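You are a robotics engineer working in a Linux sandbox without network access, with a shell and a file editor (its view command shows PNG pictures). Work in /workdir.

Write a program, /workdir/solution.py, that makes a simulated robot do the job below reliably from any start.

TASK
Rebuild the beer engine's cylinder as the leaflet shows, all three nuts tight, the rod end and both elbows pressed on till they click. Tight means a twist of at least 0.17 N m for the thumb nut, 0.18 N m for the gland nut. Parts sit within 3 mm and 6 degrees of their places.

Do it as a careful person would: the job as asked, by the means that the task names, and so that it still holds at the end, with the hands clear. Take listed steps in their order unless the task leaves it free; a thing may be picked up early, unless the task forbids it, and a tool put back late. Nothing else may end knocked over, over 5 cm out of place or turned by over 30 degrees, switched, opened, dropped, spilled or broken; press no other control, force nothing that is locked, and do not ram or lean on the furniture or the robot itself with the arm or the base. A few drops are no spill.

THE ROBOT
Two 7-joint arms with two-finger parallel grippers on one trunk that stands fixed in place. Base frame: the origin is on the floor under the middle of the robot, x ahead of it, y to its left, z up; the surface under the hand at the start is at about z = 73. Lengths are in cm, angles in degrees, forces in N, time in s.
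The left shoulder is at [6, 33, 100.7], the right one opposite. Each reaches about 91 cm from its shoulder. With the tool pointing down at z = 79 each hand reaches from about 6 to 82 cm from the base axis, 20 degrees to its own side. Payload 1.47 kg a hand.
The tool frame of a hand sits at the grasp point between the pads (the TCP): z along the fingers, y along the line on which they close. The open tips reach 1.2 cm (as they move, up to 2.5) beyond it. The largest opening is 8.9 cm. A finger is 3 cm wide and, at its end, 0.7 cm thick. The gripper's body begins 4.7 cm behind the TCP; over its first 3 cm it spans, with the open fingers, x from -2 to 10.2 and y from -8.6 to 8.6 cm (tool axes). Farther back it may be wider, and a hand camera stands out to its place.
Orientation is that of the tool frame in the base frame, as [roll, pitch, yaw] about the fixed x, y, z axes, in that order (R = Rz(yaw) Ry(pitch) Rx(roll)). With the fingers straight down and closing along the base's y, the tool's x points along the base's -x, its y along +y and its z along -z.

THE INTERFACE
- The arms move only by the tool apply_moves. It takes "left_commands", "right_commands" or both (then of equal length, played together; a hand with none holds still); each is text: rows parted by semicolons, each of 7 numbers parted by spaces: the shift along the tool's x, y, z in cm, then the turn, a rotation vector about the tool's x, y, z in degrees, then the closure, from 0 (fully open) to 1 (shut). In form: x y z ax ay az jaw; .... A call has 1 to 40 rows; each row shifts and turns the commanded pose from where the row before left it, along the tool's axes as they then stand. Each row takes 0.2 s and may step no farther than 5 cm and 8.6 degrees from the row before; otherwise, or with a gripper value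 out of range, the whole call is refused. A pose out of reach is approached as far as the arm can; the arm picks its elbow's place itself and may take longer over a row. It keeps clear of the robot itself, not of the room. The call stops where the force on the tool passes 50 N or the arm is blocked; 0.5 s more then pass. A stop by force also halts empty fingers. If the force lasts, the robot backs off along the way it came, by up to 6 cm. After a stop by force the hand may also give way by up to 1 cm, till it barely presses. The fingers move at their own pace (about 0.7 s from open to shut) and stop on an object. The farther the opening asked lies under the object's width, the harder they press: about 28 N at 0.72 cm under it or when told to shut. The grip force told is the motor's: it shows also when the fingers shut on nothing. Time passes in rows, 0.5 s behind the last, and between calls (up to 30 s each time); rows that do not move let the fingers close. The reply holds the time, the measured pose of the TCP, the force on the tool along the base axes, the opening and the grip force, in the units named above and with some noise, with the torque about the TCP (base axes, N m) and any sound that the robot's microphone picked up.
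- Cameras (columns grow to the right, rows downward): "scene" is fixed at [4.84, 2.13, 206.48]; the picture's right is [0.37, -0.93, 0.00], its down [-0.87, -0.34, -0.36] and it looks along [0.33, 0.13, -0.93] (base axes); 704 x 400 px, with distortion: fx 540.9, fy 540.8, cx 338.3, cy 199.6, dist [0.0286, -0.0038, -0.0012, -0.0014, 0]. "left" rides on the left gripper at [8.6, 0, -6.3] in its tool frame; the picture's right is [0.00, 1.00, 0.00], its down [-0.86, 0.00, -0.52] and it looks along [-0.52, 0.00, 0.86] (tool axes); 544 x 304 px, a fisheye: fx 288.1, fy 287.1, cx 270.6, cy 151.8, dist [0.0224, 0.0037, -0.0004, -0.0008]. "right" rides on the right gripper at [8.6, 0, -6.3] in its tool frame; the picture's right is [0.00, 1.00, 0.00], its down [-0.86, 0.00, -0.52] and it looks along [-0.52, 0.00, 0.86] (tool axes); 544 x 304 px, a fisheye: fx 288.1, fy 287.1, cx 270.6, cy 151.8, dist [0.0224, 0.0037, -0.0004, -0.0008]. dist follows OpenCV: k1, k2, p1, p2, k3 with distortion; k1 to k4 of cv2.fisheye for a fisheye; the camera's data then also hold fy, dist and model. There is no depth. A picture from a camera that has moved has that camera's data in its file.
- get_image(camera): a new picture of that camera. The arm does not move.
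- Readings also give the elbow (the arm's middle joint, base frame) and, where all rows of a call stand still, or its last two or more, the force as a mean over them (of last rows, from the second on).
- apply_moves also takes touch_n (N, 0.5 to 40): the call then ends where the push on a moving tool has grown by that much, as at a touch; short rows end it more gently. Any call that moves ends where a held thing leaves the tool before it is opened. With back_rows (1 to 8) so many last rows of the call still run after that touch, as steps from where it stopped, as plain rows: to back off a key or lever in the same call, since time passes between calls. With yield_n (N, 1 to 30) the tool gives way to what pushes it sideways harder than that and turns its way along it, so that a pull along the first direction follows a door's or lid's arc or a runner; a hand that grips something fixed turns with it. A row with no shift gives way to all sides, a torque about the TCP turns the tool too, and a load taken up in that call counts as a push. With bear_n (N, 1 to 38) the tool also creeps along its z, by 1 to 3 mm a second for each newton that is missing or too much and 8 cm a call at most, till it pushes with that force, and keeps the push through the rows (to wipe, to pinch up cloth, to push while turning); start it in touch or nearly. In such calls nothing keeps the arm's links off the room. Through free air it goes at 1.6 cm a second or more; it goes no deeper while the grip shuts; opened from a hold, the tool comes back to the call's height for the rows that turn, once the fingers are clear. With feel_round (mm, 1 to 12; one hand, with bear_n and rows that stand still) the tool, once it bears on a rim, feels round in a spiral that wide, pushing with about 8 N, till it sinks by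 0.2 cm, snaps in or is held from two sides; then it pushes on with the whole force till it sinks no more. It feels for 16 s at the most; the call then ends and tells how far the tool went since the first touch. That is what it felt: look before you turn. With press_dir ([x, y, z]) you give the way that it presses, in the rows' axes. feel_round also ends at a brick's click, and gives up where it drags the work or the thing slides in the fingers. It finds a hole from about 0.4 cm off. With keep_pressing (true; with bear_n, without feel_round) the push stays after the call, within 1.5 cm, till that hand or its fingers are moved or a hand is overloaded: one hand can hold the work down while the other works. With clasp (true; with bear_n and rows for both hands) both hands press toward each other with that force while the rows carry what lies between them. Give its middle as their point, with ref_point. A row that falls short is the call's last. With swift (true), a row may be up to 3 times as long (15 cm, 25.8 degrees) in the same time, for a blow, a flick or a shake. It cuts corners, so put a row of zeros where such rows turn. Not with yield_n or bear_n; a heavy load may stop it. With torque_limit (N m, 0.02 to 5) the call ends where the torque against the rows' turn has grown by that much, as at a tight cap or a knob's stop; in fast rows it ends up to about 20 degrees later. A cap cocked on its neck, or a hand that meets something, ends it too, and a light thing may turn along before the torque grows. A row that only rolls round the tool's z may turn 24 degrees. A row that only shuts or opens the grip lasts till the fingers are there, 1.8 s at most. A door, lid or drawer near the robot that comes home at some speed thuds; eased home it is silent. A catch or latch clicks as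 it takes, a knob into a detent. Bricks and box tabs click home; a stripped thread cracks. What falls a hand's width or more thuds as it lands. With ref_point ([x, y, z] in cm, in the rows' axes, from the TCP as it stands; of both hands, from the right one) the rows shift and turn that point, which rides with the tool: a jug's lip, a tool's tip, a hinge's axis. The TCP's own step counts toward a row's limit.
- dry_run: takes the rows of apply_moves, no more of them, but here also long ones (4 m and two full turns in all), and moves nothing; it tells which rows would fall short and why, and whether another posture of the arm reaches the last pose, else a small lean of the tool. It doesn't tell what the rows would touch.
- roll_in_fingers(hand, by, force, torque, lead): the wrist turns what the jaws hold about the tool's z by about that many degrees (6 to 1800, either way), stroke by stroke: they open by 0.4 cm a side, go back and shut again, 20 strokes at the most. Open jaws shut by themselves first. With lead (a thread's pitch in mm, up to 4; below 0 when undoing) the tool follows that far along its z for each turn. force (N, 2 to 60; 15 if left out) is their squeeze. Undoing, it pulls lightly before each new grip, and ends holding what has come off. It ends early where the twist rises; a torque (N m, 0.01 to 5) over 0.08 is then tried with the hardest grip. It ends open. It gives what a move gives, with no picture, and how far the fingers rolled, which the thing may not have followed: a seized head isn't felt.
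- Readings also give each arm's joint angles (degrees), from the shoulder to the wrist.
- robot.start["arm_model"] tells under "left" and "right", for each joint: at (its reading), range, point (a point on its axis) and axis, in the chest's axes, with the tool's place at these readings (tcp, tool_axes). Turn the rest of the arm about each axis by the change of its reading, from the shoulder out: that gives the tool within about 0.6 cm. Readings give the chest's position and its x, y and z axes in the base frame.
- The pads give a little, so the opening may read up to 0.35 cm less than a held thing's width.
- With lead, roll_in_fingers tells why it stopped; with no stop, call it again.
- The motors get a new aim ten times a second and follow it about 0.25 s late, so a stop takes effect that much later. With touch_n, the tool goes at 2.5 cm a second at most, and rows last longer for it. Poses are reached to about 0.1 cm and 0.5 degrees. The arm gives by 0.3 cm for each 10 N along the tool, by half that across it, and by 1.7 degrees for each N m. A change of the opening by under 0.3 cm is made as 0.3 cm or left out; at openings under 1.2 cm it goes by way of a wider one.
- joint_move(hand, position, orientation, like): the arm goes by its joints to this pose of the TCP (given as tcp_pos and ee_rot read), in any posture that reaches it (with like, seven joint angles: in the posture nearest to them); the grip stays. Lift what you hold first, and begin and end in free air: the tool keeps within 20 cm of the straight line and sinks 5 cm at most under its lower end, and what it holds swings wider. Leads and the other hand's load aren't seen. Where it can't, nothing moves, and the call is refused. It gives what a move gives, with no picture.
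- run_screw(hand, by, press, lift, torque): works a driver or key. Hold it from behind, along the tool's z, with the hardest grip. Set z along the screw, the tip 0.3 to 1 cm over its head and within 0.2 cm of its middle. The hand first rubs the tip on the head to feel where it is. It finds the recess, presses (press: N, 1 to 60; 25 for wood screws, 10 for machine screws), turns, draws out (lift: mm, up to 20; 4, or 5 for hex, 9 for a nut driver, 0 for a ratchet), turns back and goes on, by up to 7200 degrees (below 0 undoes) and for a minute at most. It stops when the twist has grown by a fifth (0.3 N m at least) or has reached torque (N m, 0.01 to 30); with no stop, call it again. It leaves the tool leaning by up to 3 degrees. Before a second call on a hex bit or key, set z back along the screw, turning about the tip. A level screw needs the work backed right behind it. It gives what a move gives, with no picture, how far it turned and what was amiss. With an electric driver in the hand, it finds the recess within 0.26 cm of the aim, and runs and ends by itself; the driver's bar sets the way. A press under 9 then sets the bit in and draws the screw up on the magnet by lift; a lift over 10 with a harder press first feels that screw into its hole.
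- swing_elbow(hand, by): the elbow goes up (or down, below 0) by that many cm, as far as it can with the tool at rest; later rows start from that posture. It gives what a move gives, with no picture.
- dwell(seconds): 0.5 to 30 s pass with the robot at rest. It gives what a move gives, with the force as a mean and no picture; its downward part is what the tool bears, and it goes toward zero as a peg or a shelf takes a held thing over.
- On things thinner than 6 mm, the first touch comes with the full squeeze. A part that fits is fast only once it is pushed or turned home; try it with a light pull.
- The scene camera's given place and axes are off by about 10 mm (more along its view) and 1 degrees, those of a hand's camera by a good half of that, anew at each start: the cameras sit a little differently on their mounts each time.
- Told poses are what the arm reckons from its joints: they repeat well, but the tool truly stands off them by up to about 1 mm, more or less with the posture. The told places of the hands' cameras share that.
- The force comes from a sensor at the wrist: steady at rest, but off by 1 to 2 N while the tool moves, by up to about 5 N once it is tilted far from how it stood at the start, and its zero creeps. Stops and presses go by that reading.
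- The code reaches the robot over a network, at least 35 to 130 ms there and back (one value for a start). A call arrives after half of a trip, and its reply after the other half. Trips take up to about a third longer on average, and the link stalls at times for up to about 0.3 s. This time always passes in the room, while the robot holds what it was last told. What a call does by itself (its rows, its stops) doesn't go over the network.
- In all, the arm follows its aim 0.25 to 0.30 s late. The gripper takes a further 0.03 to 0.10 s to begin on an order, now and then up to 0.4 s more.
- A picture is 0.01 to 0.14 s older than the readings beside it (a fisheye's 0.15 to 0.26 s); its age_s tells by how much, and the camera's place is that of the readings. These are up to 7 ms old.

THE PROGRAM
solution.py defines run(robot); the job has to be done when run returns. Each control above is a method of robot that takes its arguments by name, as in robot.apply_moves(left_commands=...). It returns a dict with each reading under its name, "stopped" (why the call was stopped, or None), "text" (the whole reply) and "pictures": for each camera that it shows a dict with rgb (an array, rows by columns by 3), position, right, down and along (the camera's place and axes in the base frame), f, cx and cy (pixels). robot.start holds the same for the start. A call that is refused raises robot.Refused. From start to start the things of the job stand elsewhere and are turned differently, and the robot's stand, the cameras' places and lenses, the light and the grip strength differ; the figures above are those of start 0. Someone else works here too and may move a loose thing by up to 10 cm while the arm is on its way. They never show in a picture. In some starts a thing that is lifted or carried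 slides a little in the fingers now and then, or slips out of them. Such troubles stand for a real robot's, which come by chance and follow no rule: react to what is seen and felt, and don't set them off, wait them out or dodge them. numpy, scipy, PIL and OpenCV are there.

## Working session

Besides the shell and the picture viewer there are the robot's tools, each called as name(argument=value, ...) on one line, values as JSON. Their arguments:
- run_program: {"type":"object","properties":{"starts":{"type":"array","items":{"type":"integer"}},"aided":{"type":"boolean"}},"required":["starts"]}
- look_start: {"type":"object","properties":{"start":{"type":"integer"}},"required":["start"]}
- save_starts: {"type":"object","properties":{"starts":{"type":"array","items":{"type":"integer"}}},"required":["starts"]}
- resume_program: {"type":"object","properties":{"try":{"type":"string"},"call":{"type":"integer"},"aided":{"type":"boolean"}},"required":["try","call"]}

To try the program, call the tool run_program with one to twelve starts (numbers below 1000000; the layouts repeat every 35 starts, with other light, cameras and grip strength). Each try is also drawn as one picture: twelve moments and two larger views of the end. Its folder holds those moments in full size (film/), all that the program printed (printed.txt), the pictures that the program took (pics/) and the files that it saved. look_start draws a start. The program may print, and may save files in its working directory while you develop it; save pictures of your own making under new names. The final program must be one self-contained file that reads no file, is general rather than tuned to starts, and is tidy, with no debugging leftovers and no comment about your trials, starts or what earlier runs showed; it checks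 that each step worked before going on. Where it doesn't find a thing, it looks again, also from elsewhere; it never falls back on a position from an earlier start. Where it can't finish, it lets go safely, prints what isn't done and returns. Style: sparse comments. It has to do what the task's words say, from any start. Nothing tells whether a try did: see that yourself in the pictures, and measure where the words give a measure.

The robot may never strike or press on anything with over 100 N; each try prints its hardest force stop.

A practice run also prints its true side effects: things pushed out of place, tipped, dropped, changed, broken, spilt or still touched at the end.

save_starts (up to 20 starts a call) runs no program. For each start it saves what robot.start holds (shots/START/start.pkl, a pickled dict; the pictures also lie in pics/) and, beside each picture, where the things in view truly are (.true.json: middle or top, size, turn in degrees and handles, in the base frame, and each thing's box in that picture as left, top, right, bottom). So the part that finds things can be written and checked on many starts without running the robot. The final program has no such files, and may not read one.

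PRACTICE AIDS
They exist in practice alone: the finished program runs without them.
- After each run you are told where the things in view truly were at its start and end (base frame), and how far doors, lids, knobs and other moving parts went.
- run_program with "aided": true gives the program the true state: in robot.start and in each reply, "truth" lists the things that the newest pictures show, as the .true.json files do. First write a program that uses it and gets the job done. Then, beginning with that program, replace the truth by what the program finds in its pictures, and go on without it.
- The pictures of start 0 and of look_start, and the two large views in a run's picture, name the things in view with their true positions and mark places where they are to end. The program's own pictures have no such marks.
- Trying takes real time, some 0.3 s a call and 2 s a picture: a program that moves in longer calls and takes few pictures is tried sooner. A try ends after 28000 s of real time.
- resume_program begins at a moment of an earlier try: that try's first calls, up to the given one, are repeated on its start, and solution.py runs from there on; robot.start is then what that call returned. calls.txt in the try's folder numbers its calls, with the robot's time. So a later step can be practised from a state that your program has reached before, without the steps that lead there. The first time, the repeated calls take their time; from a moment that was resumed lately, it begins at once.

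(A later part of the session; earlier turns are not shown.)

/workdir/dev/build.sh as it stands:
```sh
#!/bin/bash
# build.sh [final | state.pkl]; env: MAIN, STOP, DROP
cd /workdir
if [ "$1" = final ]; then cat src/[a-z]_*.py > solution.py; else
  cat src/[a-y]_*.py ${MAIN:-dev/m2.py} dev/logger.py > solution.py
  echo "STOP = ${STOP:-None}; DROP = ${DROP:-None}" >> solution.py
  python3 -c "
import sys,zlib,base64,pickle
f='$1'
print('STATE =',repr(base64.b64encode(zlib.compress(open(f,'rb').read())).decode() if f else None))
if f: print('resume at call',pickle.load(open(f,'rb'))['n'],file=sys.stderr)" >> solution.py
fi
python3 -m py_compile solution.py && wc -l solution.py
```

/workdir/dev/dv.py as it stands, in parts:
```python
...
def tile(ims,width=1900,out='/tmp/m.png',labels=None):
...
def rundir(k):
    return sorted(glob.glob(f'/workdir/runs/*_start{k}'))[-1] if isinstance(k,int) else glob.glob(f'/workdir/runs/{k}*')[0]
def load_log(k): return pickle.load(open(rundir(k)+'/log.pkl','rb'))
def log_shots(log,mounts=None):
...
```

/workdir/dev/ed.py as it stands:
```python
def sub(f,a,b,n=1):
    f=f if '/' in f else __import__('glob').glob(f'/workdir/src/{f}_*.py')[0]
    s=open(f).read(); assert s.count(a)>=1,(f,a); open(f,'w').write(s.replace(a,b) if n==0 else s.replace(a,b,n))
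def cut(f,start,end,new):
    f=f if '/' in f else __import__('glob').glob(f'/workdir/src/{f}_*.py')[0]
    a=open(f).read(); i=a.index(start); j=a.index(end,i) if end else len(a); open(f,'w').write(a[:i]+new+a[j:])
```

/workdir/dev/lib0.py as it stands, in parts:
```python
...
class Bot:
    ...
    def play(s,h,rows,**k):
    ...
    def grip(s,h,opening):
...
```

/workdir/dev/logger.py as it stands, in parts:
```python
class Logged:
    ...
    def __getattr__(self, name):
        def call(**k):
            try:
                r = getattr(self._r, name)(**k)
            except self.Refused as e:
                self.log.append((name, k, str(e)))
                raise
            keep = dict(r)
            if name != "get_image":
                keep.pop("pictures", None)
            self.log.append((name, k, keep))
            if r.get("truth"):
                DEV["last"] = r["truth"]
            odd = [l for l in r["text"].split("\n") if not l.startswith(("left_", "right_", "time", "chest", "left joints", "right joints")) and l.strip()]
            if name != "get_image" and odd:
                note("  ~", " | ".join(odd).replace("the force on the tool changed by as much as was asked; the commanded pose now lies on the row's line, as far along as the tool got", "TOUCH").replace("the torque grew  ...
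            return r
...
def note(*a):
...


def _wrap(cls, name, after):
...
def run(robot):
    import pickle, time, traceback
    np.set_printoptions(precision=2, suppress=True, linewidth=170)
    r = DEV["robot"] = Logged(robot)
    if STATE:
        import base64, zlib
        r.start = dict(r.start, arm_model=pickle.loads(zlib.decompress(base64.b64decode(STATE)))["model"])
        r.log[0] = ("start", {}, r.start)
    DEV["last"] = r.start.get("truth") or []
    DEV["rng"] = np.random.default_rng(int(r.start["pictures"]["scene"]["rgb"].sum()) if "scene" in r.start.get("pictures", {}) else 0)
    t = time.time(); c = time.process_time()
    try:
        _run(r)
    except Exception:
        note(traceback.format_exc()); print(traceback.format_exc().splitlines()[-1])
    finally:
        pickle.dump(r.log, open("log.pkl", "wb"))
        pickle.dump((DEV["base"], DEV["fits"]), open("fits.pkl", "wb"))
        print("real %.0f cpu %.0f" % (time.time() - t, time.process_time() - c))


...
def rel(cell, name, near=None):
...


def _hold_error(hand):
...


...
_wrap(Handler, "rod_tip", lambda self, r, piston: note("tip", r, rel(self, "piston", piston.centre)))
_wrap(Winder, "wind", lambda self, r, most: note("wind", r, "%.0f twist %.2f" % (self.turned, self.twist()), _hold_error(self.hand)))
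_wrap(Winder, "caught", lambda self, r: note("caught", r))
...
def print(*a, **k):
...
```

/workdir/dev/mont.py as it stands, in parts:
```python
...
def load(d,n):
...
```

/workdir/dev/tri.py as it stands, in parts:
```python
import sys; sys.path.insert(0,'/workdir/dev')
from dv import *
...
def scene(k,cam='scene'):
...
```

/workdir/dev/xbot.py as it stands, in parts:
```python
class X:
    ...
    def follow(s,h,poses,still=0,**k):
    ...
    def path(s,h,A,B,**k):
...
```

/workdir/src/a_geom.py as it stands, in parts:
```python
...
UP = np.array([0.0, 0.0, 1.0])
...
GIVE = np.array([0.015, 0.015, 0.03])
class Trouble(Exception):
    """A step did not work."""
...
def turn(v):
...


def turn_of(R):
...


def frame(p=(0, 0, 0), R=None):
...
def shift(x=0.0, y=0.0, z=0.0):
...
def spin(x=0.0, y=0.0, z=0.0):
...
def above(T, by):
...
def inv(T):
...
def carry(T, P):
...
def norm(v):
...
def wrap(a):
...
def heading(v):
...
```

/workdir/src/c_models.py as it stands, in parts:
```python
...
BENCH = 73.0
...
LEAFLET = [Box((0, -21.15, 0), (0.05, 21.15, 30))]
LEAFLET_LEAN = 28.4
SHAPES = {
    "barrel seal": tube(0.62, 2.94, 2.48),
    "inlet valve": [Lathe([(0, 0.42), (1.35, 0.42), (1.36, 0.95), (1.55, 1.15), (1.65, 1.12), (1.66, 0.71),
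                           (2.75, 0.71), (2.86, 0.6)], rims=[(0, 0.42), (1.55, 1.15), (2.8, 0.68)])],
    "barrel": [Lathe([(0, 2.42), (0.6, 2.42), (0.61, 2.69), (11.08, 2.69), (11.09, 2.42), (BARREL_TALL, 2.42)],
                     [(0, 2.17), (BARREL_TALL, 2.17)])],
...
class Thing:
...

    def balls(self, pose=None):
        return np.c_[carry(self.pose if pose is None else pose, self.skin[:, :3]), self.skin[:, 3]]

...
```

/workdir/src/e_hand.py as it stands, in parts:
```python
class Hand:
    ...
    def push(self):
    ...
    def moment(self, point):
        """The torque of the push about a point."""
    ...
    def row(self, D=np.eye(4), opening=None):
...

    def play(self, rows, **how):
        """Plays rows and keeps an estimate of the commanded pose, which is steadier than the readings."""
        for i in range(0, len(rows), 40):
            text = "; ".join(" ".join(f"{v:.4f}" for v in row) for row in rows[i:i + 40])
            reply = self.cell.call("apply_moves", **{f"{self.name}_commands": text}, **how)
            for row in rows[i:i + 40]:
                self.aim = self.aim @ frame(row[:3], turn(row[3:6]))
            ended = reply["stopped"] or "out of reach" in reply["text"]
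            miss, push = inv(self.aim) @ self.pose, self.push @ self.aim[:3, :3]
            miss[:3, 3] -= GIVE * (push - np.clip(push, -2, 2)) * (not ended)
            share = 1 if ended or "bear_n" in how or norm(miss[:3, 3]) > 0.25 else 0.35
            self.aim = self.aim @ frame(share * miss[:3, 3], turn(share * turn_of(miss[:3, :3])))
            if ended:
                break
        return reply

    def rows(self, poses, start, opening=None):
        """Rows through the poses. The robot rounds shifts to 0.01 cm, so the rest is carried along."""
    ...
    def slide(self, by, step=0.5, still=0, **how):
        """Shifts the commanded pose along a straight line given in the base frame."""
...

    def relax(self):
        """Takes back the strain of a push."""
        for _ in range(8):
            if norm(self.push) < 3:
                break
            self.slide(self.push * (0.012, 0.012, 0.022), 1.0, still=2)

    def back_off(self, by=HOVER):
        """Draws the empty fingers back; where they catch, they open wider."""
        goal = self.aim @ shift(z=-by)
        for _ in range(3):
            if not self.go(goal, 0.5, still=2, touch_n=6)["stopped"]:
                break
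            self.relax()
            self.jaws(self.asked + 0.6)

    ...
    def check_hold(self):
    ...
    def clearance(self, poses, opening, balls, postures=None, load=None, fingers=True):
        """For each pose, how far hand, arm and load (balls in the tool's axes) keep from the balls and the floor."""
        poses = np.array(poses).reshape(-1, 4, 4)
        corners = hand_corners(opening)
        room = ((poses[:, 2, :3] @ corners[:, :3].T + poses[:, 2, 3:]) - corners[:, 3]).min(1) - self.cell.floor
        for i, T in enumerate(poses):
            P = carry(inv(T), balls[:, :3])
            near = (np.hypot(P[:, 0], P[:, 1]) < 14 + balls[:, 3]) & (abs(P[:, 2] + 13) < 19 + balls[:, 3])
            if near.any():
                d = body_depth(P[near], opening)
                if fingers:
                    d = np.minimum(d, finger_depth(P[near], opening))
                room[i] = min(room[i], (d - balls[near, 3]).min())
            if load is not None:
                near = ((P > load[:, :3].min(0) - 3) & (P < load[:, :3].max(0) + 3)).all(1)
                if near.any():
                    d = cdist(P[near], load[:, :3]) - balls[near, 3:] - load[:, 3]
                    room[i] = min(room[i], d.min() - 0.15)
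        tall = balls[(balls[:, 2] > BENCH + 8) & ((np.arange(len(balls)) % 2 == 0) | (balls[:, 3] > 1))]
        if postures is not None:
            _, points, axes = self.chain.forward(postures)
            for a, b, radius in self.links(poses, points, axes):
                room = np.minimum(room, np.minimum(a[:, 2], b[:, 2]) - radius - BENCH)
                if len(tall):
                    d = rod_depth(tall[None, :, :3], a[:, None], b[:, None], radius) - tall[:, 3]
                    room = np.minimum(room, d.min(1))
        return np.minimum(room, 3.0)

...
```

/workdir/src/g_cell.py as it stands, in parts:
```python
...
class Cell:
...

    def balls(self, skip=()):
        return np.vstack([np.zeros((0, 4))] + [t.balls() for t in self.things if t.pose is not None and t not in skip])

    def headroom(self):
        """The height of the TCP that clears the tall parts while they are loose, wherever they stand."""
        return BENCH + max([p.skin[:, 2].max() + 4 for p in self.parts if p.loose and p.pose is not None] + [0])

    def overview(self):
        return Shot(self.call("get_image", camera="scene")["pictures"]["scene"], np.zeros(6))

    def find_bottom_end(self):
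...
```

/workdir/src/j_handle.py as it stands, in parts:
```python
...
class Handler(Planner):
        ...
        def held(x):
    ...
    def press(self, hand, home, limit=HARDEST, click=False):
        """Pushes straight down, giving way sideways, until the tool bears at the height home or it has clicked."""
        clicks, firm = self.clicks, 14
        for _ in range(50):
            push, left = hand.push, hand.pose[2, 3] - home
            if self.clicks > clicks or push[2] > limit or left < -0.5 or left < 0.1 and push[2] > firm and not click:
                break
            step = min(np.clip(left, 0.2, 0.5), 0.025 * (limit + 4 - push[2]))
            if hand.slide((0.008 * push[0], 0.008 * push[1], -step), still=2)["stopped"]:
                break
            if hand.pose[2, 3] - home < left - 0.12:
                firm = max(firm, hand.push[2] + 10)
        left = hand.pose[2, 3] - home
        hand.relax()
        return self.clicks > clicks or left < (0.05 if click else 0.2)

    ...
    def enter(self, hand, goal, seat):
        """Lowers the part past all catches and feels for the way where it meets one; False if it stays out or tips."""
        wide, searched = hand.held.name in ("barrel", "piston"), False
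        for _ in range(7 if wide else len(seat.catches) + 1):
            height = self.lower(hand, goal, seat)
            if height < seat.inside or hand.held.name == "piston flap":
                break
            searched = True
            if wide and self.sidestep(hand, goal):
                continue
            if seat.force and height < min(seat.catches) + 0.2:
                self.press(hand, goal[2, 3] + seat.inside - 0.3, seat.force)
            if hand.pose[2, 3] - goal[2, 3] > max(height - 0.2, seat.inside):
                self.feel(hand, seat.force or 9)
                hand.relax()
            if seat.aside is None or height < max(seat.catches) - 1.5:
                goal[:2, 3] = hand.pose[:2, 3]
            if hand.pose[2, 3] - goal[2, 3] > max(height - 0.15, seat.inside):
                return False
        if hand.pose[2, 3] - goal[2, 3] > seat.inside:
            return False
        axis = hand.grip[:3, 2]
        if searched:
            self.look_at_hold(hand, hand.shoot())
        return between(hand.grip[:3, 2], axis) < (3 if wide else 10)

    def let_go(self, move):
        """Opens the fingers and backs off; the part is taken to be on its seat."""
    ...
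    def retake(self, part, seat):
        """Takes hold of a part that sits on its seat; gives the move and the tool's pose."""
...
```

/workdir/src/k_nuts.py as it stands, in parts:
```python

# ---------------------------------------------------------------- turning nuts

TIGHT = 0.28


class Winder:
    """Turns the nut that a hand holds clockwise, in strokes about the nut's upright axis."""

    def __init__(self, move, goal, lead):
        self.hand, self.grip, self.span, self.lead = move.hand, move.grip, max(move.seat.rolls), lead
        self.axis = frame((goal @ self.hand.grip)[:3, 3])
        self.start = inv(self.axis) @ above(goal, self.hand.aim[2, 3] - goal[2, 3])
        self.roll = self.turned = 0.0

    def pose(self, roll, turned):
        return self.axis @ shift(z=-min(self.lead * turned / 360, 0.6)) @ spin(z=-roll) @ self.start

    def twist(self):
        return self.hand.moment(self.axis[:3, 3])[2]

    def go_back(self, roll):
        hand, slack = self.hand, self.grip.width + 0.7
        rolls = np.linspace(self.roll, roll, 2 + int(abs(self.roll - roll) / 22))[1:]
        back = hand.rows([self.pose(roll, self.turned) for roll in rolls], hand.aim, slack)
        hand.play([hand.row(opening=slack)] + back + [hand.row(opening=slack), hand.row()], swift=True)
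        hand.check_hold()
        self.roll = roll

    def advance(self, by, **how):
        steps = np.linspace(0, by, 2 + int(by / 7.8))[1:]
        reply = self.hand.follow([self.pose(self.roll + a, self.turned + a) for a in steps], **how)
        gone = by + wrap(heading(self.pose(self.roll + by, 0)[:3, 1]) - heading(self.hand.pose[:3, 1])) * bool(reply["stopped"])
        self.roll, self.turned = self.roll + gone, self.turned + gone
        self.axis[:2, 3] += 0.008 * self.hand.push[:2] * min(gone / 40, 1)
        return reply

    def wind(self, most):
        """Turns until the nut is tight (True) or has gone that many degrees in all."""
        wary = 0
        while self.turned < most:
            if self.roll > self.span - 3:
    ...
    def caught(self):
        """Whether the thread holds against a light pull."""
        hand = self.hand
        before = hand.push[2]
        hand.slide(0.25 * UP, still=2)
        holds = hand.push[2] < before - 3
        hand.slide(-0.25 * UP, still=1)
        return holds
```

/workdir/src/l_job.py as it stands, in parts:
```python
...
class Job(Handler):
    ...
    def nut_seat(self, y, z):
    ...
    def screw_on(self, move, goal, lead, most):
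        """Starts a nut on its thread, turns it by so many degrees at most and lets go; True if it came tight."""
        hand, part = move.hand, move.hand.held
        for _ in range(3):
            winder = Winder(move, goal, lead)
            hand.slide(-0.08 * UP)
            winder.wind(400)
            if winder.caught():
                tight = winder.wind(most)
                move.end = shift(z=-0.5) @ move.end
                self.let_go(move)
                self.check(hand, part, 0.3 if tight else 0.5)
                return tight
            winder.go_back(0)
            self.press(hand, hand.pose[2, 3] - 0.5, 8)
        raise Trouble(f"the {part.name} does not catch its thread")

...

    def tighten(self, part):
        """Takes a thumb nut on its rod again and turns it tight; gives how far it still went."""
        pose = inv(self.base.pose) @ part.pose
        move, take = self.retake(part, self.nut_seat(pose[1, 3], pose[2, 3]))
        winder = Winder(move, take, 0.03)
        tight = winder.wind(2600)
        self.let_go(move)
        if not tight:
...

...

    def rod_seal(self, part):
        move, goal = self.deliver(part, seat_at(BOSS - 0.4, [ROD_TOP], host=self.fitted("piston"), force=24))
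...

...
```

View /tmp/m.png

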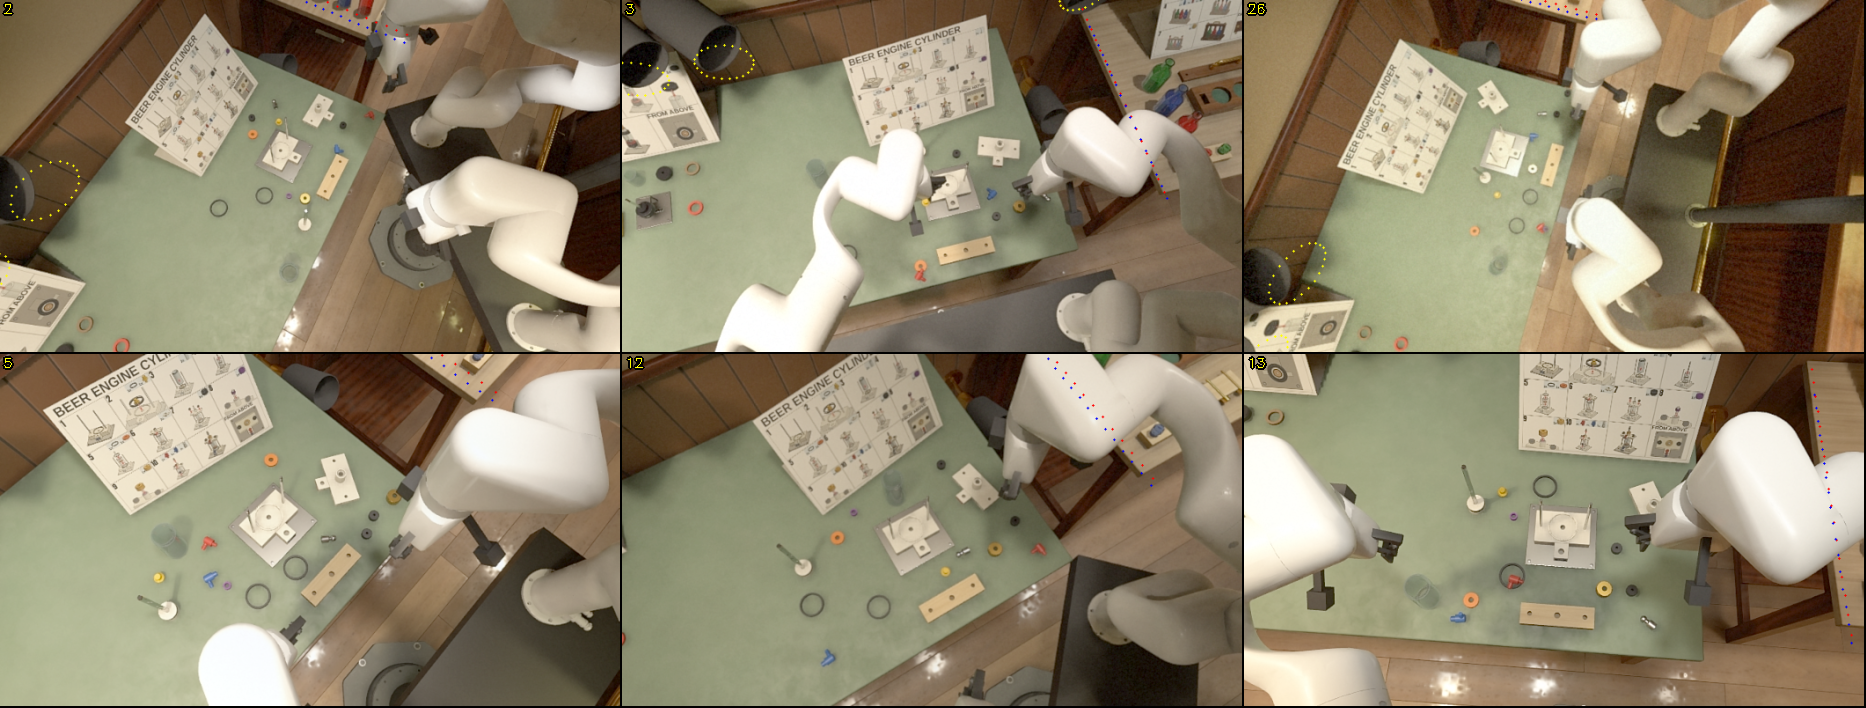

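```bash
cd /workdir && mkdir -p dev/keep/v30 && cp src/* dev/keep/v30/ && sed -n '1,40p' src/c_models.py && grep -n "GIVE\|HOVER =\|CLOSE" src/a_geom.py src/b_shot.py src/c_models.py src/d_arm.py && cat > /tmp/e.py <<'E'
import sys; sys.path.insert(0,'/workdir/dev')
from ed import *
open('/workdir/src/k_nuts.py','w').write('''

# ---------------------------------------------------------------- turning nuts

BEARING, ENOUGH, TIGHT = 0.12, 0.2, 0.25


class Winder:
    """Turns the nut that a hand holds clockwise, in strokes about the nut's upright axis."""

    def __init__(self, move, goal, lead):
        self.hand, self.grip, self.span, self.lead = move.hand, move.grip, max(move.seat.rolls), lead
        self.axis = frame((goal @ self.hand.grip)[:3, 3])
        self.start = inv(self.axis) @ above(goal, self.hand.aim[2, 3] - goal[2, 3])
        self.roll = self.turned = 0.0
        self.strokes = 0

    def pose(self, roll, turned):
        return self.axis @ shift(z=-min(self.lead * turned / 360, 0.6)) @ spin(z=-roll) @ self.start

    def twist(self):
        return self.hand.moment(self.axis[:3, 3])[2]

    def go_back(self, roll):
        hand, slack = self.hand, self.grip.width + 0.7
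        rolls = np.linspace(self.roll, roll, 2 + int(abs(self.roll - roll) / 22))[1:]
        poses = [self.pose(roll, self.turned) for roll in rolls]
        rows = [hand.row(opening=slack)] + hand.rows(poses, hand.aim, slack) + [hand.row(opening=slack)]
        if abs(self.grip.pitch) > 10 or self.strokes % 6 == 5:
            hand.play(rows)
            rows = hand.rows(poses[-1:], hand.aim, slack)
        hand.play(rows + [hand.row()], bound=True, swift=True)
        hand.check_hold()
        self.roll = roll

    def advance(self, by, **how):
        pace = np.interp(abs(self.grip.pitch), (0, 20), (22, 7.8))
        steps = np.linspace(0, by, 2 + int(by / pace))[1:]
        reply = self.hand.follow([self.pose(self.roll + a, self.turned + a) for a in steps], 1, bound=True,
                                 swift=bool(steps[0] > 7.8), **how)
        gone = by + wrap(heading(self.pose(self.roll + by, 0)[:3, 1]) - heading(self.hand.pose[:3, 1])) * bool(reply["stopped"])
        self.roll, self.turned = self.roll + gone, self.turned + gone
        self.axis[:2, 3] += 0.008 * self.hand.push[:2] * min(gone / 40, 1)
        return reply

    def wind(self, most):
        """Turns until the nut bears (True) or has gone that many degrees in all."""
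        while self.turned < most:
            if self.turned:
                self.go_back(-self.span)
            # Slipping pads pass on a twist that swells and fades with each facet, so the strokes end at changing angles.
            self.strokes += 1
            reply = self.advance(self.span - self.roll - 9 * (self.strokes % 3 == 1) - 18 * (self.strokes % 3 == 2), torque_limit=0.3)
            if reply["stopped"] or self.twist() > BEARING:
                return True
        return False

    def strain(self, wanted):
        """Turns on in small steps; gives the highest twist that the nut has stood."""
        self.go_back(-16)
        highest = 0
        while highest < wanted and self.roll < 16:
            self.advance(4)
            highest = max(highest, self.twist())
        return highest

    def tighten(self, most):
        """Turns until the nut is tight (True) or has gone that many degrees in all."""
        wanted = TIGHT
        while self.wind(most):
            twist = self.strain(wanted)
            if twist >= wanted:
                return True
            if twist > ENOUGH - 0.03:
                wanted = max(wanted - 0.015, ENOUGH - 0.015)
        return False

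    def caught(self):
        """Whether the thread holds against a light pull."""
        hand = self.hand
        before, height = hand.push[2], hand.pose[2, 3]
        hand.slide(0.3 * UP, still=2, bound=True)
        holds = hand.push[2] < before - 2 and hand.pose[2, 3] < height + 0.2
        hand.slide(-0.3 * UP, bound=True)
        return holds
''')
sub('e','''    def play(self, rows, **how):
        """Plays rows and keeps an estimate of the commanded pose, which is steadier than the readings."""''','''    def play(self, rows, bound=False, **how):
        """Plays rows and keeps an estimate of the commanded pose; a tool that is bound or pushed stands off it."""''')
cut('e','            miss[:3, 3] -= GIVE','            if ended:','''            share = 1 if ended or "bear_n" in how or norm(miss[:3, 3]) > 0.25 else 0.35
            if "bear_n" in how and not ended:
                miss[:3, 3] -= GIVE * (push - np.clip(push, -2, 2))
            elif (bound or norm(push) > 6) and not ended:
                share, miss[:3, 3] = 0.35, 0
            self.aim = self.aim @ frame(share * miss[:3, 3], turn(share * turn_of(miss[:3, :3])))
''')
sub('e','''                room = np.minimum(room, np.minimum(a[:, 2], b[:, 2]) - radius - BENCH)
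''','''                room = np.min([room, np.minimum(a[:, 2], b[:, 2]) - radius - BENCH, self.cell.from_wall(a) - radius], axis=0)
''')
cut('g','    def balls(self','    def headroom','''    def balls(self, skip=()):
        if self.base.pose is None:
            return np.zeros((0, 4))
        furniture = np.c_[carry(self.base.pose, FURNITURE[:, :3]), FURNITURE[:, 3]]
        return np.vstack([t.balls() for t in self.things if t.pose is not None and t not in skip] + [furniture])

    def from_wall(self, P):
        return np.full(len(P), WALL) if self.base.pose is None else WALL - carry(inv(self.base.pose), P)[:, 0]

''')
sub('c','LEAFLET_LEAN = 28.4\n','''LEAFLET_LEAN = 28.4

# The wall behind the bench, and generous balls round its lamps and round the side table.
WALL = 39.0
FURNITURE = np.array([(x, y, 48.5, 10.0) for x in (23, 32) for y in (-37, 47, 65)] + [(x, -69, 12, 16) for x in (-8, 6, 20, 34)])
''')
sub('l','''            winder.wind(400)
            if winder.caught():
                tight = winder.wind(most)''','''            winder.tighten(400)
            if winder.caught():
                tight = winder.tighten(most)''')
cut('l','    def tighten(self, part)','    def rod_seal','''    def retighten(self, part):
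        """Takes a thumb nut on its rod again and turns it tight; True if it was tight already."""
        pose = inv(self.base.pose) @ part.pose
        move, take = self.retake(part, self.nut_seat(pose[1, 3], pose[2, 3]))
        winder = Winder(move, take, 0.03)
        was_tight = winder.strain(TIGHT) > ENOUGH + 0.02
        tight = was_tight or winder.tighten(2600)
        self.let_go(move)
        if not tight:
            raise Trouble("a thumb nut does not come tight")
        return was_tight

    def tighten_both(self):
        """Each nut takes load off the other, so they are tightened by turns."""
        nuts = sorted((p for p in self.parts if p.name == "thumb nut"), key=lambda p: -carry(inv(self.base.pose), p.centre)[1])
        for nut in 2 * nuts:
            if self.retighten(nut):
                break

''')
sub('j','''        if searched:
            self.look_at_hold''','''        if searched and hand.held.name != "barrel":
            self.look_at_hold''')
sub('j','''0.025 * (limit + 4 - push[2]))
            if hand.slide((0.008 * push[0], 0.008 * push[1], -step), still=2)["stopped"]:''','''0.025 * (limit + 4 - push[2]), 6 / max(push[2], 1))
            if hand.slide((0.008 * push[0], 0.008 * push[1], -step), still=2, bound=True)["stopped"]:''')
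sub('j','min(np.clip(left, 0.2, 0.5),','min(np.clip(left, 0.3, 0.5),')
cut('e','    def relax','    def back_off','''    def relax(self):
        """Takes back the strain of a push."""
        for _ in range(8):
            if norm(self.push) < 3:
                break
            by = self.push * (0.012, 0.012, 0.022)
            if by[2] > 0:
                by[2] = np.clip(0.8 * (self.pose[2, 3] - self.aim[2, 3]), by[2], 3 * by[2])
            self.slide(by, 1.0, still=2, bound=True)

''')
sub('dev/logger.py','''        pickle.dump(r.log, open("log.pkl", "wb"))
''','''        cuts = [i for i, x in enumerate(r.log) if x[0] == "get_image"][50::50]
        for j, (a, b) in enumerate(zip([0] + cuts, cuts + [None])):
            pickle.dump(r.log[a:b], open("log%02d.pkl" % j, "wb"))
''')
sub('dev/logger.py','_wrap(Winder, "wind", lambda self, r, most: note("wind", r, "%.0f twist %.2f" % (self.turned, self.twist()), _hold_error(self.hand)))','''_wrap(Winder, "tighten", lambda self, r, most: note("wind", r, "%.0f twist %.2f" % (self.turned, self.twist()), _hold_error(self.hand)))
_wrap(Winder, "strain", lambda self, r, wanted: note("strain %.0f %.2f/%.2f" % (self.turned, r, wanted), rel(self.hand.cell, self.hand.held.name, self.axis[:3, 3])))''')
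sub('dev/logger.py','''"left joints", "right joints"))''','''"left joints", "right joints", "stops so far"))''')
sub('dev/dv.py',"def load_log(k): return pickle.load(open(rundir(k)+'/log.pkl','rb'))","def load_log(k): return sum((pickle.load(open(f,'rb')) for f in sorted(glob.glob(rundir(k)+'/log*.pkl'))),[])")
E
python3 /tmp/e.py && bash dev/build.sh; grep -n "hand.aim\|self.aim" src/j_handle.py src/l_job.py | wc -l
```

```text
# ---------------------------------------------------------------- the things of the job
# The bottom end's frame lies on the bench under the cylinder's axis, with the IN tab toward -x.

BENCH = 73.0
SEAT, FLOOR, TIE_TOP, TIE_APART = 3.05, 3.2, 17.65, 5.0
INLET_X, OUTLET_X = -5.82, -4.6
BARREL_TALL, TOP_THICK, BOSS_TOP, PISTON_TALL = 11.75, 1.3, 4.3, 21.0
STEM, BLOCK_TOP, BLOCK_X = 1.07, 2.2, -19.97


def tube(tall, outer, inner):
    return [Lathe([(0, outer), (tall, outer)], [(0, inner), (tall, inner)])]


def elbow(stem):
    return [Lathe([(0, stem - 0.1), (0.15, stem), (STEM, stem), (STEM + 0.01, 0.89), (3.12, 0.89), (3.29, 0.72)],
                  rims=[(0, stem - 0.1), (STEM + 0.01, 0.89), (3.29, 0.72)]),
            Lathe([(0.8, 0.47), (1.95, 0.47), (2.38, 0.36)], at=shift(z=2.5) @ spin(y=-90), rims=[(2.38, 0.36)])]


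BALL = [(2.9 + 0.73 * math.sin(t), 0.73 * math.cos(t)) for t in (-0.9, -0.45, 0, 0.45, 0.9, 1.35)]
BOTTOM_END = [Box((-8.65, -7.9, 0), (6.3, 7.9, 0.55)), Box((-3.75, -6.27, 0.55), (3.75, 6.27, SEAT)),
              Box((-7.4, -1.6, 0.55), (-3.75, 1.6, SEAT)), Mouth(INLET_X, 0, SEAT, 0.66), Mouth(0, 0, SEAT, 0.52),
              *[Lathe([(SEAT, 0.28), (TIE_TOP, 0.28)], at=shift(y=y)) for y in (-TIE_APART, TIE_APART)]]
BLOCK = [Box((-2.25, -8, 0), (2.25, 8, BLOCK_TOP)), Mouth(0, 0, BLOCK_TOP, 0.65),
         Mouth(0, 6, BLOCK_TOP, 0.5), Mouth(0, -6, BLOCK_TOP, 0.5)]
TOWER = [Lathe([(3.2, 2.9), (15.1, 2.9)]), Box((-3.1, -6.3, 15.1), (3.1, 6.3, 18.3)), Box((-7, -1.5, 15.1), (-3.1, 1.5, 18.7)),
         Lathe([(18.3, 1.7), (20.4, 1.7), (20.41, 0.5), (24.2, 0.5)])]
LEAFLET = [Box((0, -21.15, 0), (0.05, 21.15, 30))]
LEAFLET_LEAN = 28.4
SHAPES = {
    "barrel seal": tube(0.62, 2.94, 2.48),
    "inlet valve": [Lathe([(0, 0.42), (1.35, 0.42), (1.36, 0.95), (1.55, 1.15), (1.65, 1.12), (1.66, 0.71),
                           (2.75, 0.71), (2.86, 0.6)], rims=[(0, 0.42), (1.55, 1.15), (2.8, 0.68)])],
    "barrel": [Lathe([(0, 2.42), (0.6, 2.42), (0.61, 2.69), (11.08, 2.69), (11.09, 2.42), (BARREL_TALL, 2.42)],
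                     [(0, 2.17), (BARREL_TALL, 2.17)])],
    "piston": [Lathe([(0, 2.02), (2.65, 2.02), (2.66, 0.5), (20.82, 0.5), (PISTON_TALL, 0.33)])],
    "piston flap": tube(0.8, 1.69, 0.57),
src/a_geom.py:16:HOVER, CLOSE = 7.0, 3.7
src/a_geom.py:17:GIVE = np.array([0.015, 0.015, 0.03])
2799 solution.py
7
```

```bash
cd /workdir && cat > /tmp/e.py <<'E'
import sys; sys.path.insert(0,'/workdir/dev')
from ed import *
cut('e','            share = 1 if ended','            self.aim = self.aim @ frame(share','''            miss[:3, 3] -= GIVE * (push - np.clip(push, -2, 2)) * (not ended)
            if bound and not ended:
                miss[:3, 3] = 0
            share = 1 if ended or "bear_n" in how or norm(miss[:3, 3]) > 0.25 else 0.35
''')
sub('k','before, height = hand.push[2], hand.pose[2, 3]','before = hand.push[2]')
sub('k','before - 2 and hand.pose[2, 3] < height + 0.2','before - 2.5')
E
python3 /tmp/e.py; sed -n '1,250p' src/f_find.py
```

```text
# ---------------------------------------------------------------- finding things

def tones(shot):
    """Red over green, blue over green and brightness, as logarithms and relative to the bench."""
    if not hasattr(shot, "tones"):
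        L = np.log(shot.smooth + 12)
        u, v, g = L[..., 0] - L[..., 1], L[..., 2] - L[..., 1], L[..., 1]
        bench = (u < 0.04) & (u > -0.3) & (v < -0.17) & (v > -0.55) & (g > 3.8)
        if bench.sum() < 500:
            bench = np.ones_like(bench)
        for _ in range(2):
            middle = [np.median(a[bench]) for a in (u, v, g)]
            bench = (abs(u - middle[0]) < 0.08) & (abs(v - middle[1]) < 0.12) & (g > 3.8) | (bench & (bench.sum() < 500))
        shot.tones = np.dstack([u - middle[0], v - middle[1], g - middle[2]]).astype(np.float32)
    return shot.tones


def glassy(shot):
    """The picture with its faint bluish tinges brought out."""
    u, v, g = np.moveaxis(tones(shot), -1, 0)
    image = np.dstack([500 * v, 300 * (v - u), 220 * g])
    return np.maximum(image + 100 - cv2.GaussianBlur(image, (0, 0), 8), 0)


def ramp(x, low, high):
    return np.clip((x - low) / (high - low), 0, 1)


def foreign(t):
    """Near 1 where the tones are not the bench's, lit or shaded."""
    u, v, g = np.moveaxis(t, -1, 0)
    shade = ramp(-g, 0.1, 1.0)
    return np.max([ramp(u - 0.1 * shade, 0.05, 0.13), ramp(v - 0.1 * shade, 0.09, 0.2), ramp(-v, 0.2, 0.35)], axis=0)


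def tint(t, colour):
    """Near 1 where the tones are those of the colour."""
    u, v, g = np.moveaxis(t, -1, 0)
    plain = ramp(u + v, 0.08, 0.2) * ramp(-abs(u - 0.1), -0.2, -0.12) * ramp(-v, -0.45, -0.33)
    return {
        "purple": lambda: ramp(u, 0.08, 0.25) * ramp(v, 0.22, 0.42),
        "blue": lambda: ramp(v - u, 0.2, 0.6) * ramp(-u, -0.08, 0.03),
        "red": lambda: ramp(u, 0.2, 0.55) * ramp(v + 0.18 * u, -0.08, 0.04) * ramp(-v, -0.35, -0.2),
        "orange": lambda: ramp(u, 0.12, 0.3) * ramp(-v - 0.1 * u, -0.02, 0.08) * ramp(u + v, -0.1, 0.05),
        "yellow": lambda: ramp(-v, 0.1, 0.35) * ramp(-v - u, -0.05, 0.1),
        "brass": lambda: np.maximum(tint(t, "yellow"), 0.8 * tint(t, "white")),
        "white": lambda: plain * ramp(g, -0.45, -0.05),
        "black": lambda: plain * ramp(-g, 0, 0.4),
        "steel": lambda: plain,
        "glass": lambda: ramp(v - u, 0, 0.1) * ramp(-v, -0.35, -0.2) * ramp(-g, -0.15, 0.05),
        "bench": lambda: ramp(-u, -0.1, -0.05) * ramp(-abs(v), -0.2, -0.1) * ramp(g, -1.6, -1.2),
    }[colour]()


LOOKS = {
    "top end": ("white", 1.3), "piston": ("white", 2.2), "inlet elbow": ("blue", 0.9), "outlet elbow": ("red", 0.9),
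    "rod seal": ("purple", 0.8), "piston flap": ("orange", 0.7), "barrel seal": ("black", 0.5),
    "thumb nut": ("black", 1.3), "gland nut": ("brass", 1.8), "inlet valve": ("yellow", 1.7),
    "rod end": ("steel", 0.9), "barrel": ("glass", 4),
}


class Plan:
    """A level grid of places, in the axes of the given frame."""

    def __init__(self, origin, xs, ys, cell):
        self.origin, self.cell = origin, cell
        X, Y = np.meshgrid(np.arange(*xs, cell), np.arange(*ys, cell), indexing="ij")
        self.P = carry(origin, np.stack([X, Y, 0 * X], -1))

    def view(self, shot, image, height):
        uv = shot.pixel(self.P + height * UP)
        return sample(image, uv), shot.sees(uv).astype(np.float32)

    def blend(self, shots, colour, height, farthest=70):
        """How much of the colour the shots agree on at that height, and where they see anything."""
        total, weights = 0, 0
        for s in shots:
            values, seen = self.view(s, colour(tones(s)) if callable(colour) else tint(tones(s), colour), height)
            far = np.linalg.norm(self.P - s.place()[:3, 3], axis=-1)
            weight = seen * (far < farthest) * (30 / np.maximum(far, 25)) ** 3
            total, weights = total + values * weight, weights + weight
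        return (total / (weights + 1e-6)).astype(np.float32), (weights > 0).astype(np.float32)

    def drape(self, things):
        """Lifts the places onto the level faces of the things."""
        self.P[..., 2] = BENCH
        for thing in things:
            P = carry(inv(thing.pose), self.P)
            for box in (s for s in thing.solids if isinstance(s, Box)):
                over = ((P[..., :2] > box.low[:2]) & (P[..., :2] < box.high[:2])).all(-1)
                self.P[over, 2] = np.maximum(self.P[over, 2], thing.pose[2, 3] + box.high[2])

    def patch(self, reach):
        ticks = np.arange(-int(reach / self.cell), int(reach / self.cell) + 1) * self.cell
        return np.meshgrid(ticks, ticks, indexing="ij")


def mean_under(values, seen, mask):
    mask = (mask / mask.sum()).astype(np.float32)
    cover = cv2.filter2D(seen, -1, mask, borderType=cv2.BORDER_CONSTANT)
    return cv2.filter2D(values * seen, -1, mask, borderType=cv2.BORDER_CONSTANT) / np.maximum(cover, 1e-3), cover


def peaks(score, count, spacing):
    score, found = score.copy(), []
    for _ in range(count):
        i, j = np.unravel_index(score.argmax(), score.shape)
        found.append((float(score[i, j]), i, j))
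        score[max(i - spacing, 0):i + spacing + 1, max(j - spacing, 0):j + spacing + 1] = -9
    return found


def level_fit(shots, solids, pose, spread=(2, 2, 0.05, 5), reaches=(5, 4, 3, 2, 2, 1.5), **how):
    """Fits place and yaw of a body that keeps its tilt."""
    def posed(x):
        return nudged(pose, np.r_[x[:3], 0, 0, x[3]])

    sights = [Sight(s, solids, lambda x, back=inv(s.place()): back @ posed(x), **how) for s in shots]
    fit = Fit(sights, np.zeros(4), spread, reaches)
    fit.pose = posed(fit.x)
    return fit


def spot_bottom_end(shots):
    """Rough pose of the bottom end: its plate and the wooden block before it stand out from the bench."""
    plan = Plan(shift(z=BENCH), (10, 110), (-90, 90), 0.6)
    views = [plan.view(s, foreign(tones(s)), 1.5) for s in shots]
    seen = sum(w for _, w in views)
    values = sum(v * w for v, w in views) / np.maximum(seen, 1)
    seen = np.minimum(seen, 1)
    X, Y = plan.patch(28)
    guesses = []
    for yaw in range(-90, 91, 6):
        x, y, _ = np.moveaxis(carry(spin(z=-yaw), np.stack([X, Y, 0 * X], -1)), -1, 0)
        plate = np.maximum(abs(x + 1.2) - 7.5, abs(y) - 7.9)
        block = np.maximum(abs(x + 20) - 2.25, abs(y) - 8)
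        terms = [(1, plate < -0.6), (-1, (plate > 1.2) & (plate < 3.5)), (0.6, block < -0.4), (-0.6, (block > 1) & (block < 3))]
        score = 0
        for weight, mask in terms:
            mean, cover = mean_under(values, seen, mask)
            score = score + weight * (0.5 + (mean - 0.5) * ramp(cover, 0.1, 0.6))
        top, i, j = peaks(score, 1, 1)[0]
        guesses.append((top, frame(plan.P[i, j]) @ spin(z=yaw)))
    guesses.sort(key=lambda g: -g[0])
    fits = [level_fit([s], BOTTOM_END, pose, (2, 2, 0.5, 5), (9, 8, 7, 6, 5, 4, 3, 2, 2, 1.5))
            for _, pose in guesses[:3] for s in shots]
    return max(fits, key=lambda f: f.share * min(f.count, 300))


def spot_leaflet(shots, base):
    """The leaflet is the wide white sheet that stands behind the bottom end."""
    plan = Plan(base, (0, 55), (-60, 50), 0.6)
    values, seen = plan.blend(shots, "white", 0.3, 90)
    X, Y = plan.patch(30)
    guesses = []
    for yaw in range(-30, 31, 3):
        x, y, _ = np.moveaxis(carry(spin(z=-yaw), np.stack([X, Y, 0 * X], -1)), -1, 0)
        sheet = (x > 0.3) & (x < 3) & (abs(y) < 21)
        before = (x > -3) & (x < -0.6) & (abs(y) < 21)
        beside = (abs(x) < 2.5) & (abs(y) > 23.5) & (abs(y) < 28)
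        white, cover = mean_under(values, seen, sheet)
        score = white * cover - mean_under(values, seen, before)[0] - 0.5 * mean_under(values, seen, beside)[0]
        top, i, j = peaks(score, 1, 1)[0]
        guesses.append((top, frame(plan.P[i, j], base[:3, :3]) @ spin(z=yaw) @ spin(y=LEAFLET_LEAN)))
    return level_fit(shots, LEAFLET, max(guesses, key=lambda g: g[0])[1], (2, 2, 0.05, 3), (14, 10, 8, 6, 4, 3, 2))


TUMBLES = {"inlet valve": (65, 110.5, 180), "barrel": (90,), "piston": (94.7,), "thumb nut": (90, 180),
           "rod seal": (90,), "gland nut": (90, 180), "rod end": (0,)}


def rests(thing, step=15, tumbled=False):
    """The ways in which a part lies on the bench as a rule, or after a fall."""
    if tumbled:
        turns = [spin(y=tilt) @ spin(z=180) for tilt in TUMBLES.get(thing.name, ())]
    elif thing.name.endswith("elbow"):
        turns = [spin(y=90) @ spin(z=side * 102) for side in (1, -1)]
    elif thing.name == "rod end":
        turns = [spin(y=97) @ spin(z=180)]
    else:
        turns = [np.eye(4)]
    poses = []
    for T in turns:
        balls, middle = thing.balls(T), carry(T, thing.core.mean(0) if tumbled else thing.middle)
        T = shift(-middle[0], -middle[1], -(balls[:, 2] - balls[:, 3]).min()) @ T
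        poses += [spin(z=yaw) @ T for yaw in range(0, 360, 360 if thing.round and abs(T[2, 2]) > 0.9 else step)]
    return poses


def free_fit(shots, thing, pose, spread=(0.3, 0.1, 3, 10), reaches=(4, 3, 2, 2, 1.5), screens=()):
    """Fits a part's pose; spread is that of its place, height, tilt and heading."""
    middle = carry(pose, thing.middle)

    def posed(x):
        return frame(middle + x[:3], turn(x[3:])) @ frame(-middle) @ pose

    sights = [thing.sight(s, lambda x, back=inv(s.place()): back @ posed(x), screens) for s in shots]
    place, height, tilt, head = spread
    upright = thing.round and abs(pose[2, 2]) > 0.9
    fit = Fit(sights, np.zeros(6), (place, place, height, tilt, tilt, 0 if upright else head), reaches)
    fit.pose = posed(fit.x)
    return fit


def best_views(shots, P, count):
    """The nearest shots that show the points."""
    shots = [s for s in shots if s.sees(s.pixel(P)).mean() > 0.85]
    return sorted(shots, key=lambda s: norm(s.place()[:3, 3] - P.mean(0)))[:count]


def colour_match(shots, thing, pose):
    P = carry(pose, thing.core)
    shares = []
    for s in shots:
        uv = s.pixel(P)
        uv = uv[s.sees(uv)]
        if len(uv):
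            shares.append(tint(sample(tones(s), uv[:, None]), LOOKS[thing.name][0]).mean())
    return float(np.mean(shares)) if shares else 0.0


def judged_fit(shots, thing, pose, spread, **how):
    fit = free_fit(shots, thing, pose, spread, **how)
    fit.merit = fit.share * math.sqrt(0.1 + colour_match(shots, thing, fit.pose))
    return fit


def resting_fit(shots, thing, pose, **how):
    """Fits a loose part; a pose in which it rests on the bench is preferred to one that is nearly so."""
    pose, centre = thing.variants(pose)[0], carry(pose, thing.middle)
    fits = [judged_fit(shots, thing, pose, (0.4, 0.1, 4, 6), **how)]
    balls = thing.balls(fits[0].pose)
    sunk = max(BENCH - (balls[:, 2] - balls[:, 3]).min(), 0)
    fits[0].pose, worths = above(fits[0].pose, sunk), [fits[0].merit - 0.07 - 2 * max(sunk - 0.1, 0)]
    for rest in rests(thing, 360) + rests(thing, 360, True):
        up, rise = pose[:3, :3] @ rest[2, :3], BENCH + carry(rest, thing.middle)[2] - centre[2]
        if between(up, UP) < 14 and rise > -0.35:
            level = frame(centre + rise * UP, swing(up, UP)) @ frame(-centre) @ pose
            fits.append(judged_fit(shots, thing, level, (0.4, 0.03, 0.2 if abs(pose[2, 2]) > 0.9 else 1, 5), **how))
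            worths.append(fits[-1].merit)
    return fits[np.argmax(worths)]


def tumbled_fit(shots, thing, pose):
    """Tries a small part in every attitude near its place, for one that leans on something or has fallen over."""
    chance = np.random.default_rng(1)
    maps = [np.maximum(tint(tones(s), LOOKS[thing.name][0]), 0.6 * s.blind).astype(np.float32) for s in shots]
```

```bash
cd /workdir && python3 -c "
import sys; sys.path.insert(0,'dev')
from tri import *
rows=[]
for k in sorted(int(os.path.basename(d)) for d in glob.glob('shots/*')):
    for cam in ('left','right'):
        s=scene(k,cam); v=s.rgb.min(2); rows.append((float(np.percentile(s.rgb[...,1],70)),float((s.rgb.max(2)>250).mean()),k,cam,s.rgb))
rows.sort(key=lambda r:r[0]); print([(r[0],round(r[1],2),r[2],r[3][0]) for r in rows[:6]+rows[-8:]], rows[len(rows)//2][0])
S=[s for s in log_shots(load_log('024_start70')) if s.cam=='right']
tile([r[4][::-1,::-1,::-1] for r in rows[:2]+rows[-2:]]+[s.rgb[::-1,::-1,::-1] for s in (S[1],S[-1])],labels=[r[2] for r in rows[:2]+rows[-2:]]+[70,70],width=1700)
"
```

```text
[(90.0, 0.0, 630, 'r'), (98.0, 0.0, 23, 'l'), (98.0, 0.0, 23, 'r'), (98.0, 0.0, 105, 'r'), (104.0, 0.0, 105, 'l'), (107.0, 0.0, 630, 'l'), (215.0, 0.07, 280, 'l'), (217.0, 0.12, 27, 'l'), (217.0, 0.1, 31, 'l'), (221.0, 0.09, 15, 'l'), (222.0, 0.1, 11, 'l'), (231.0, 0.11, 665, 'l'), (236.0, 0.14, 22, 'l'), (248.0, 0.31, 9, 'l')] 166.0
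```

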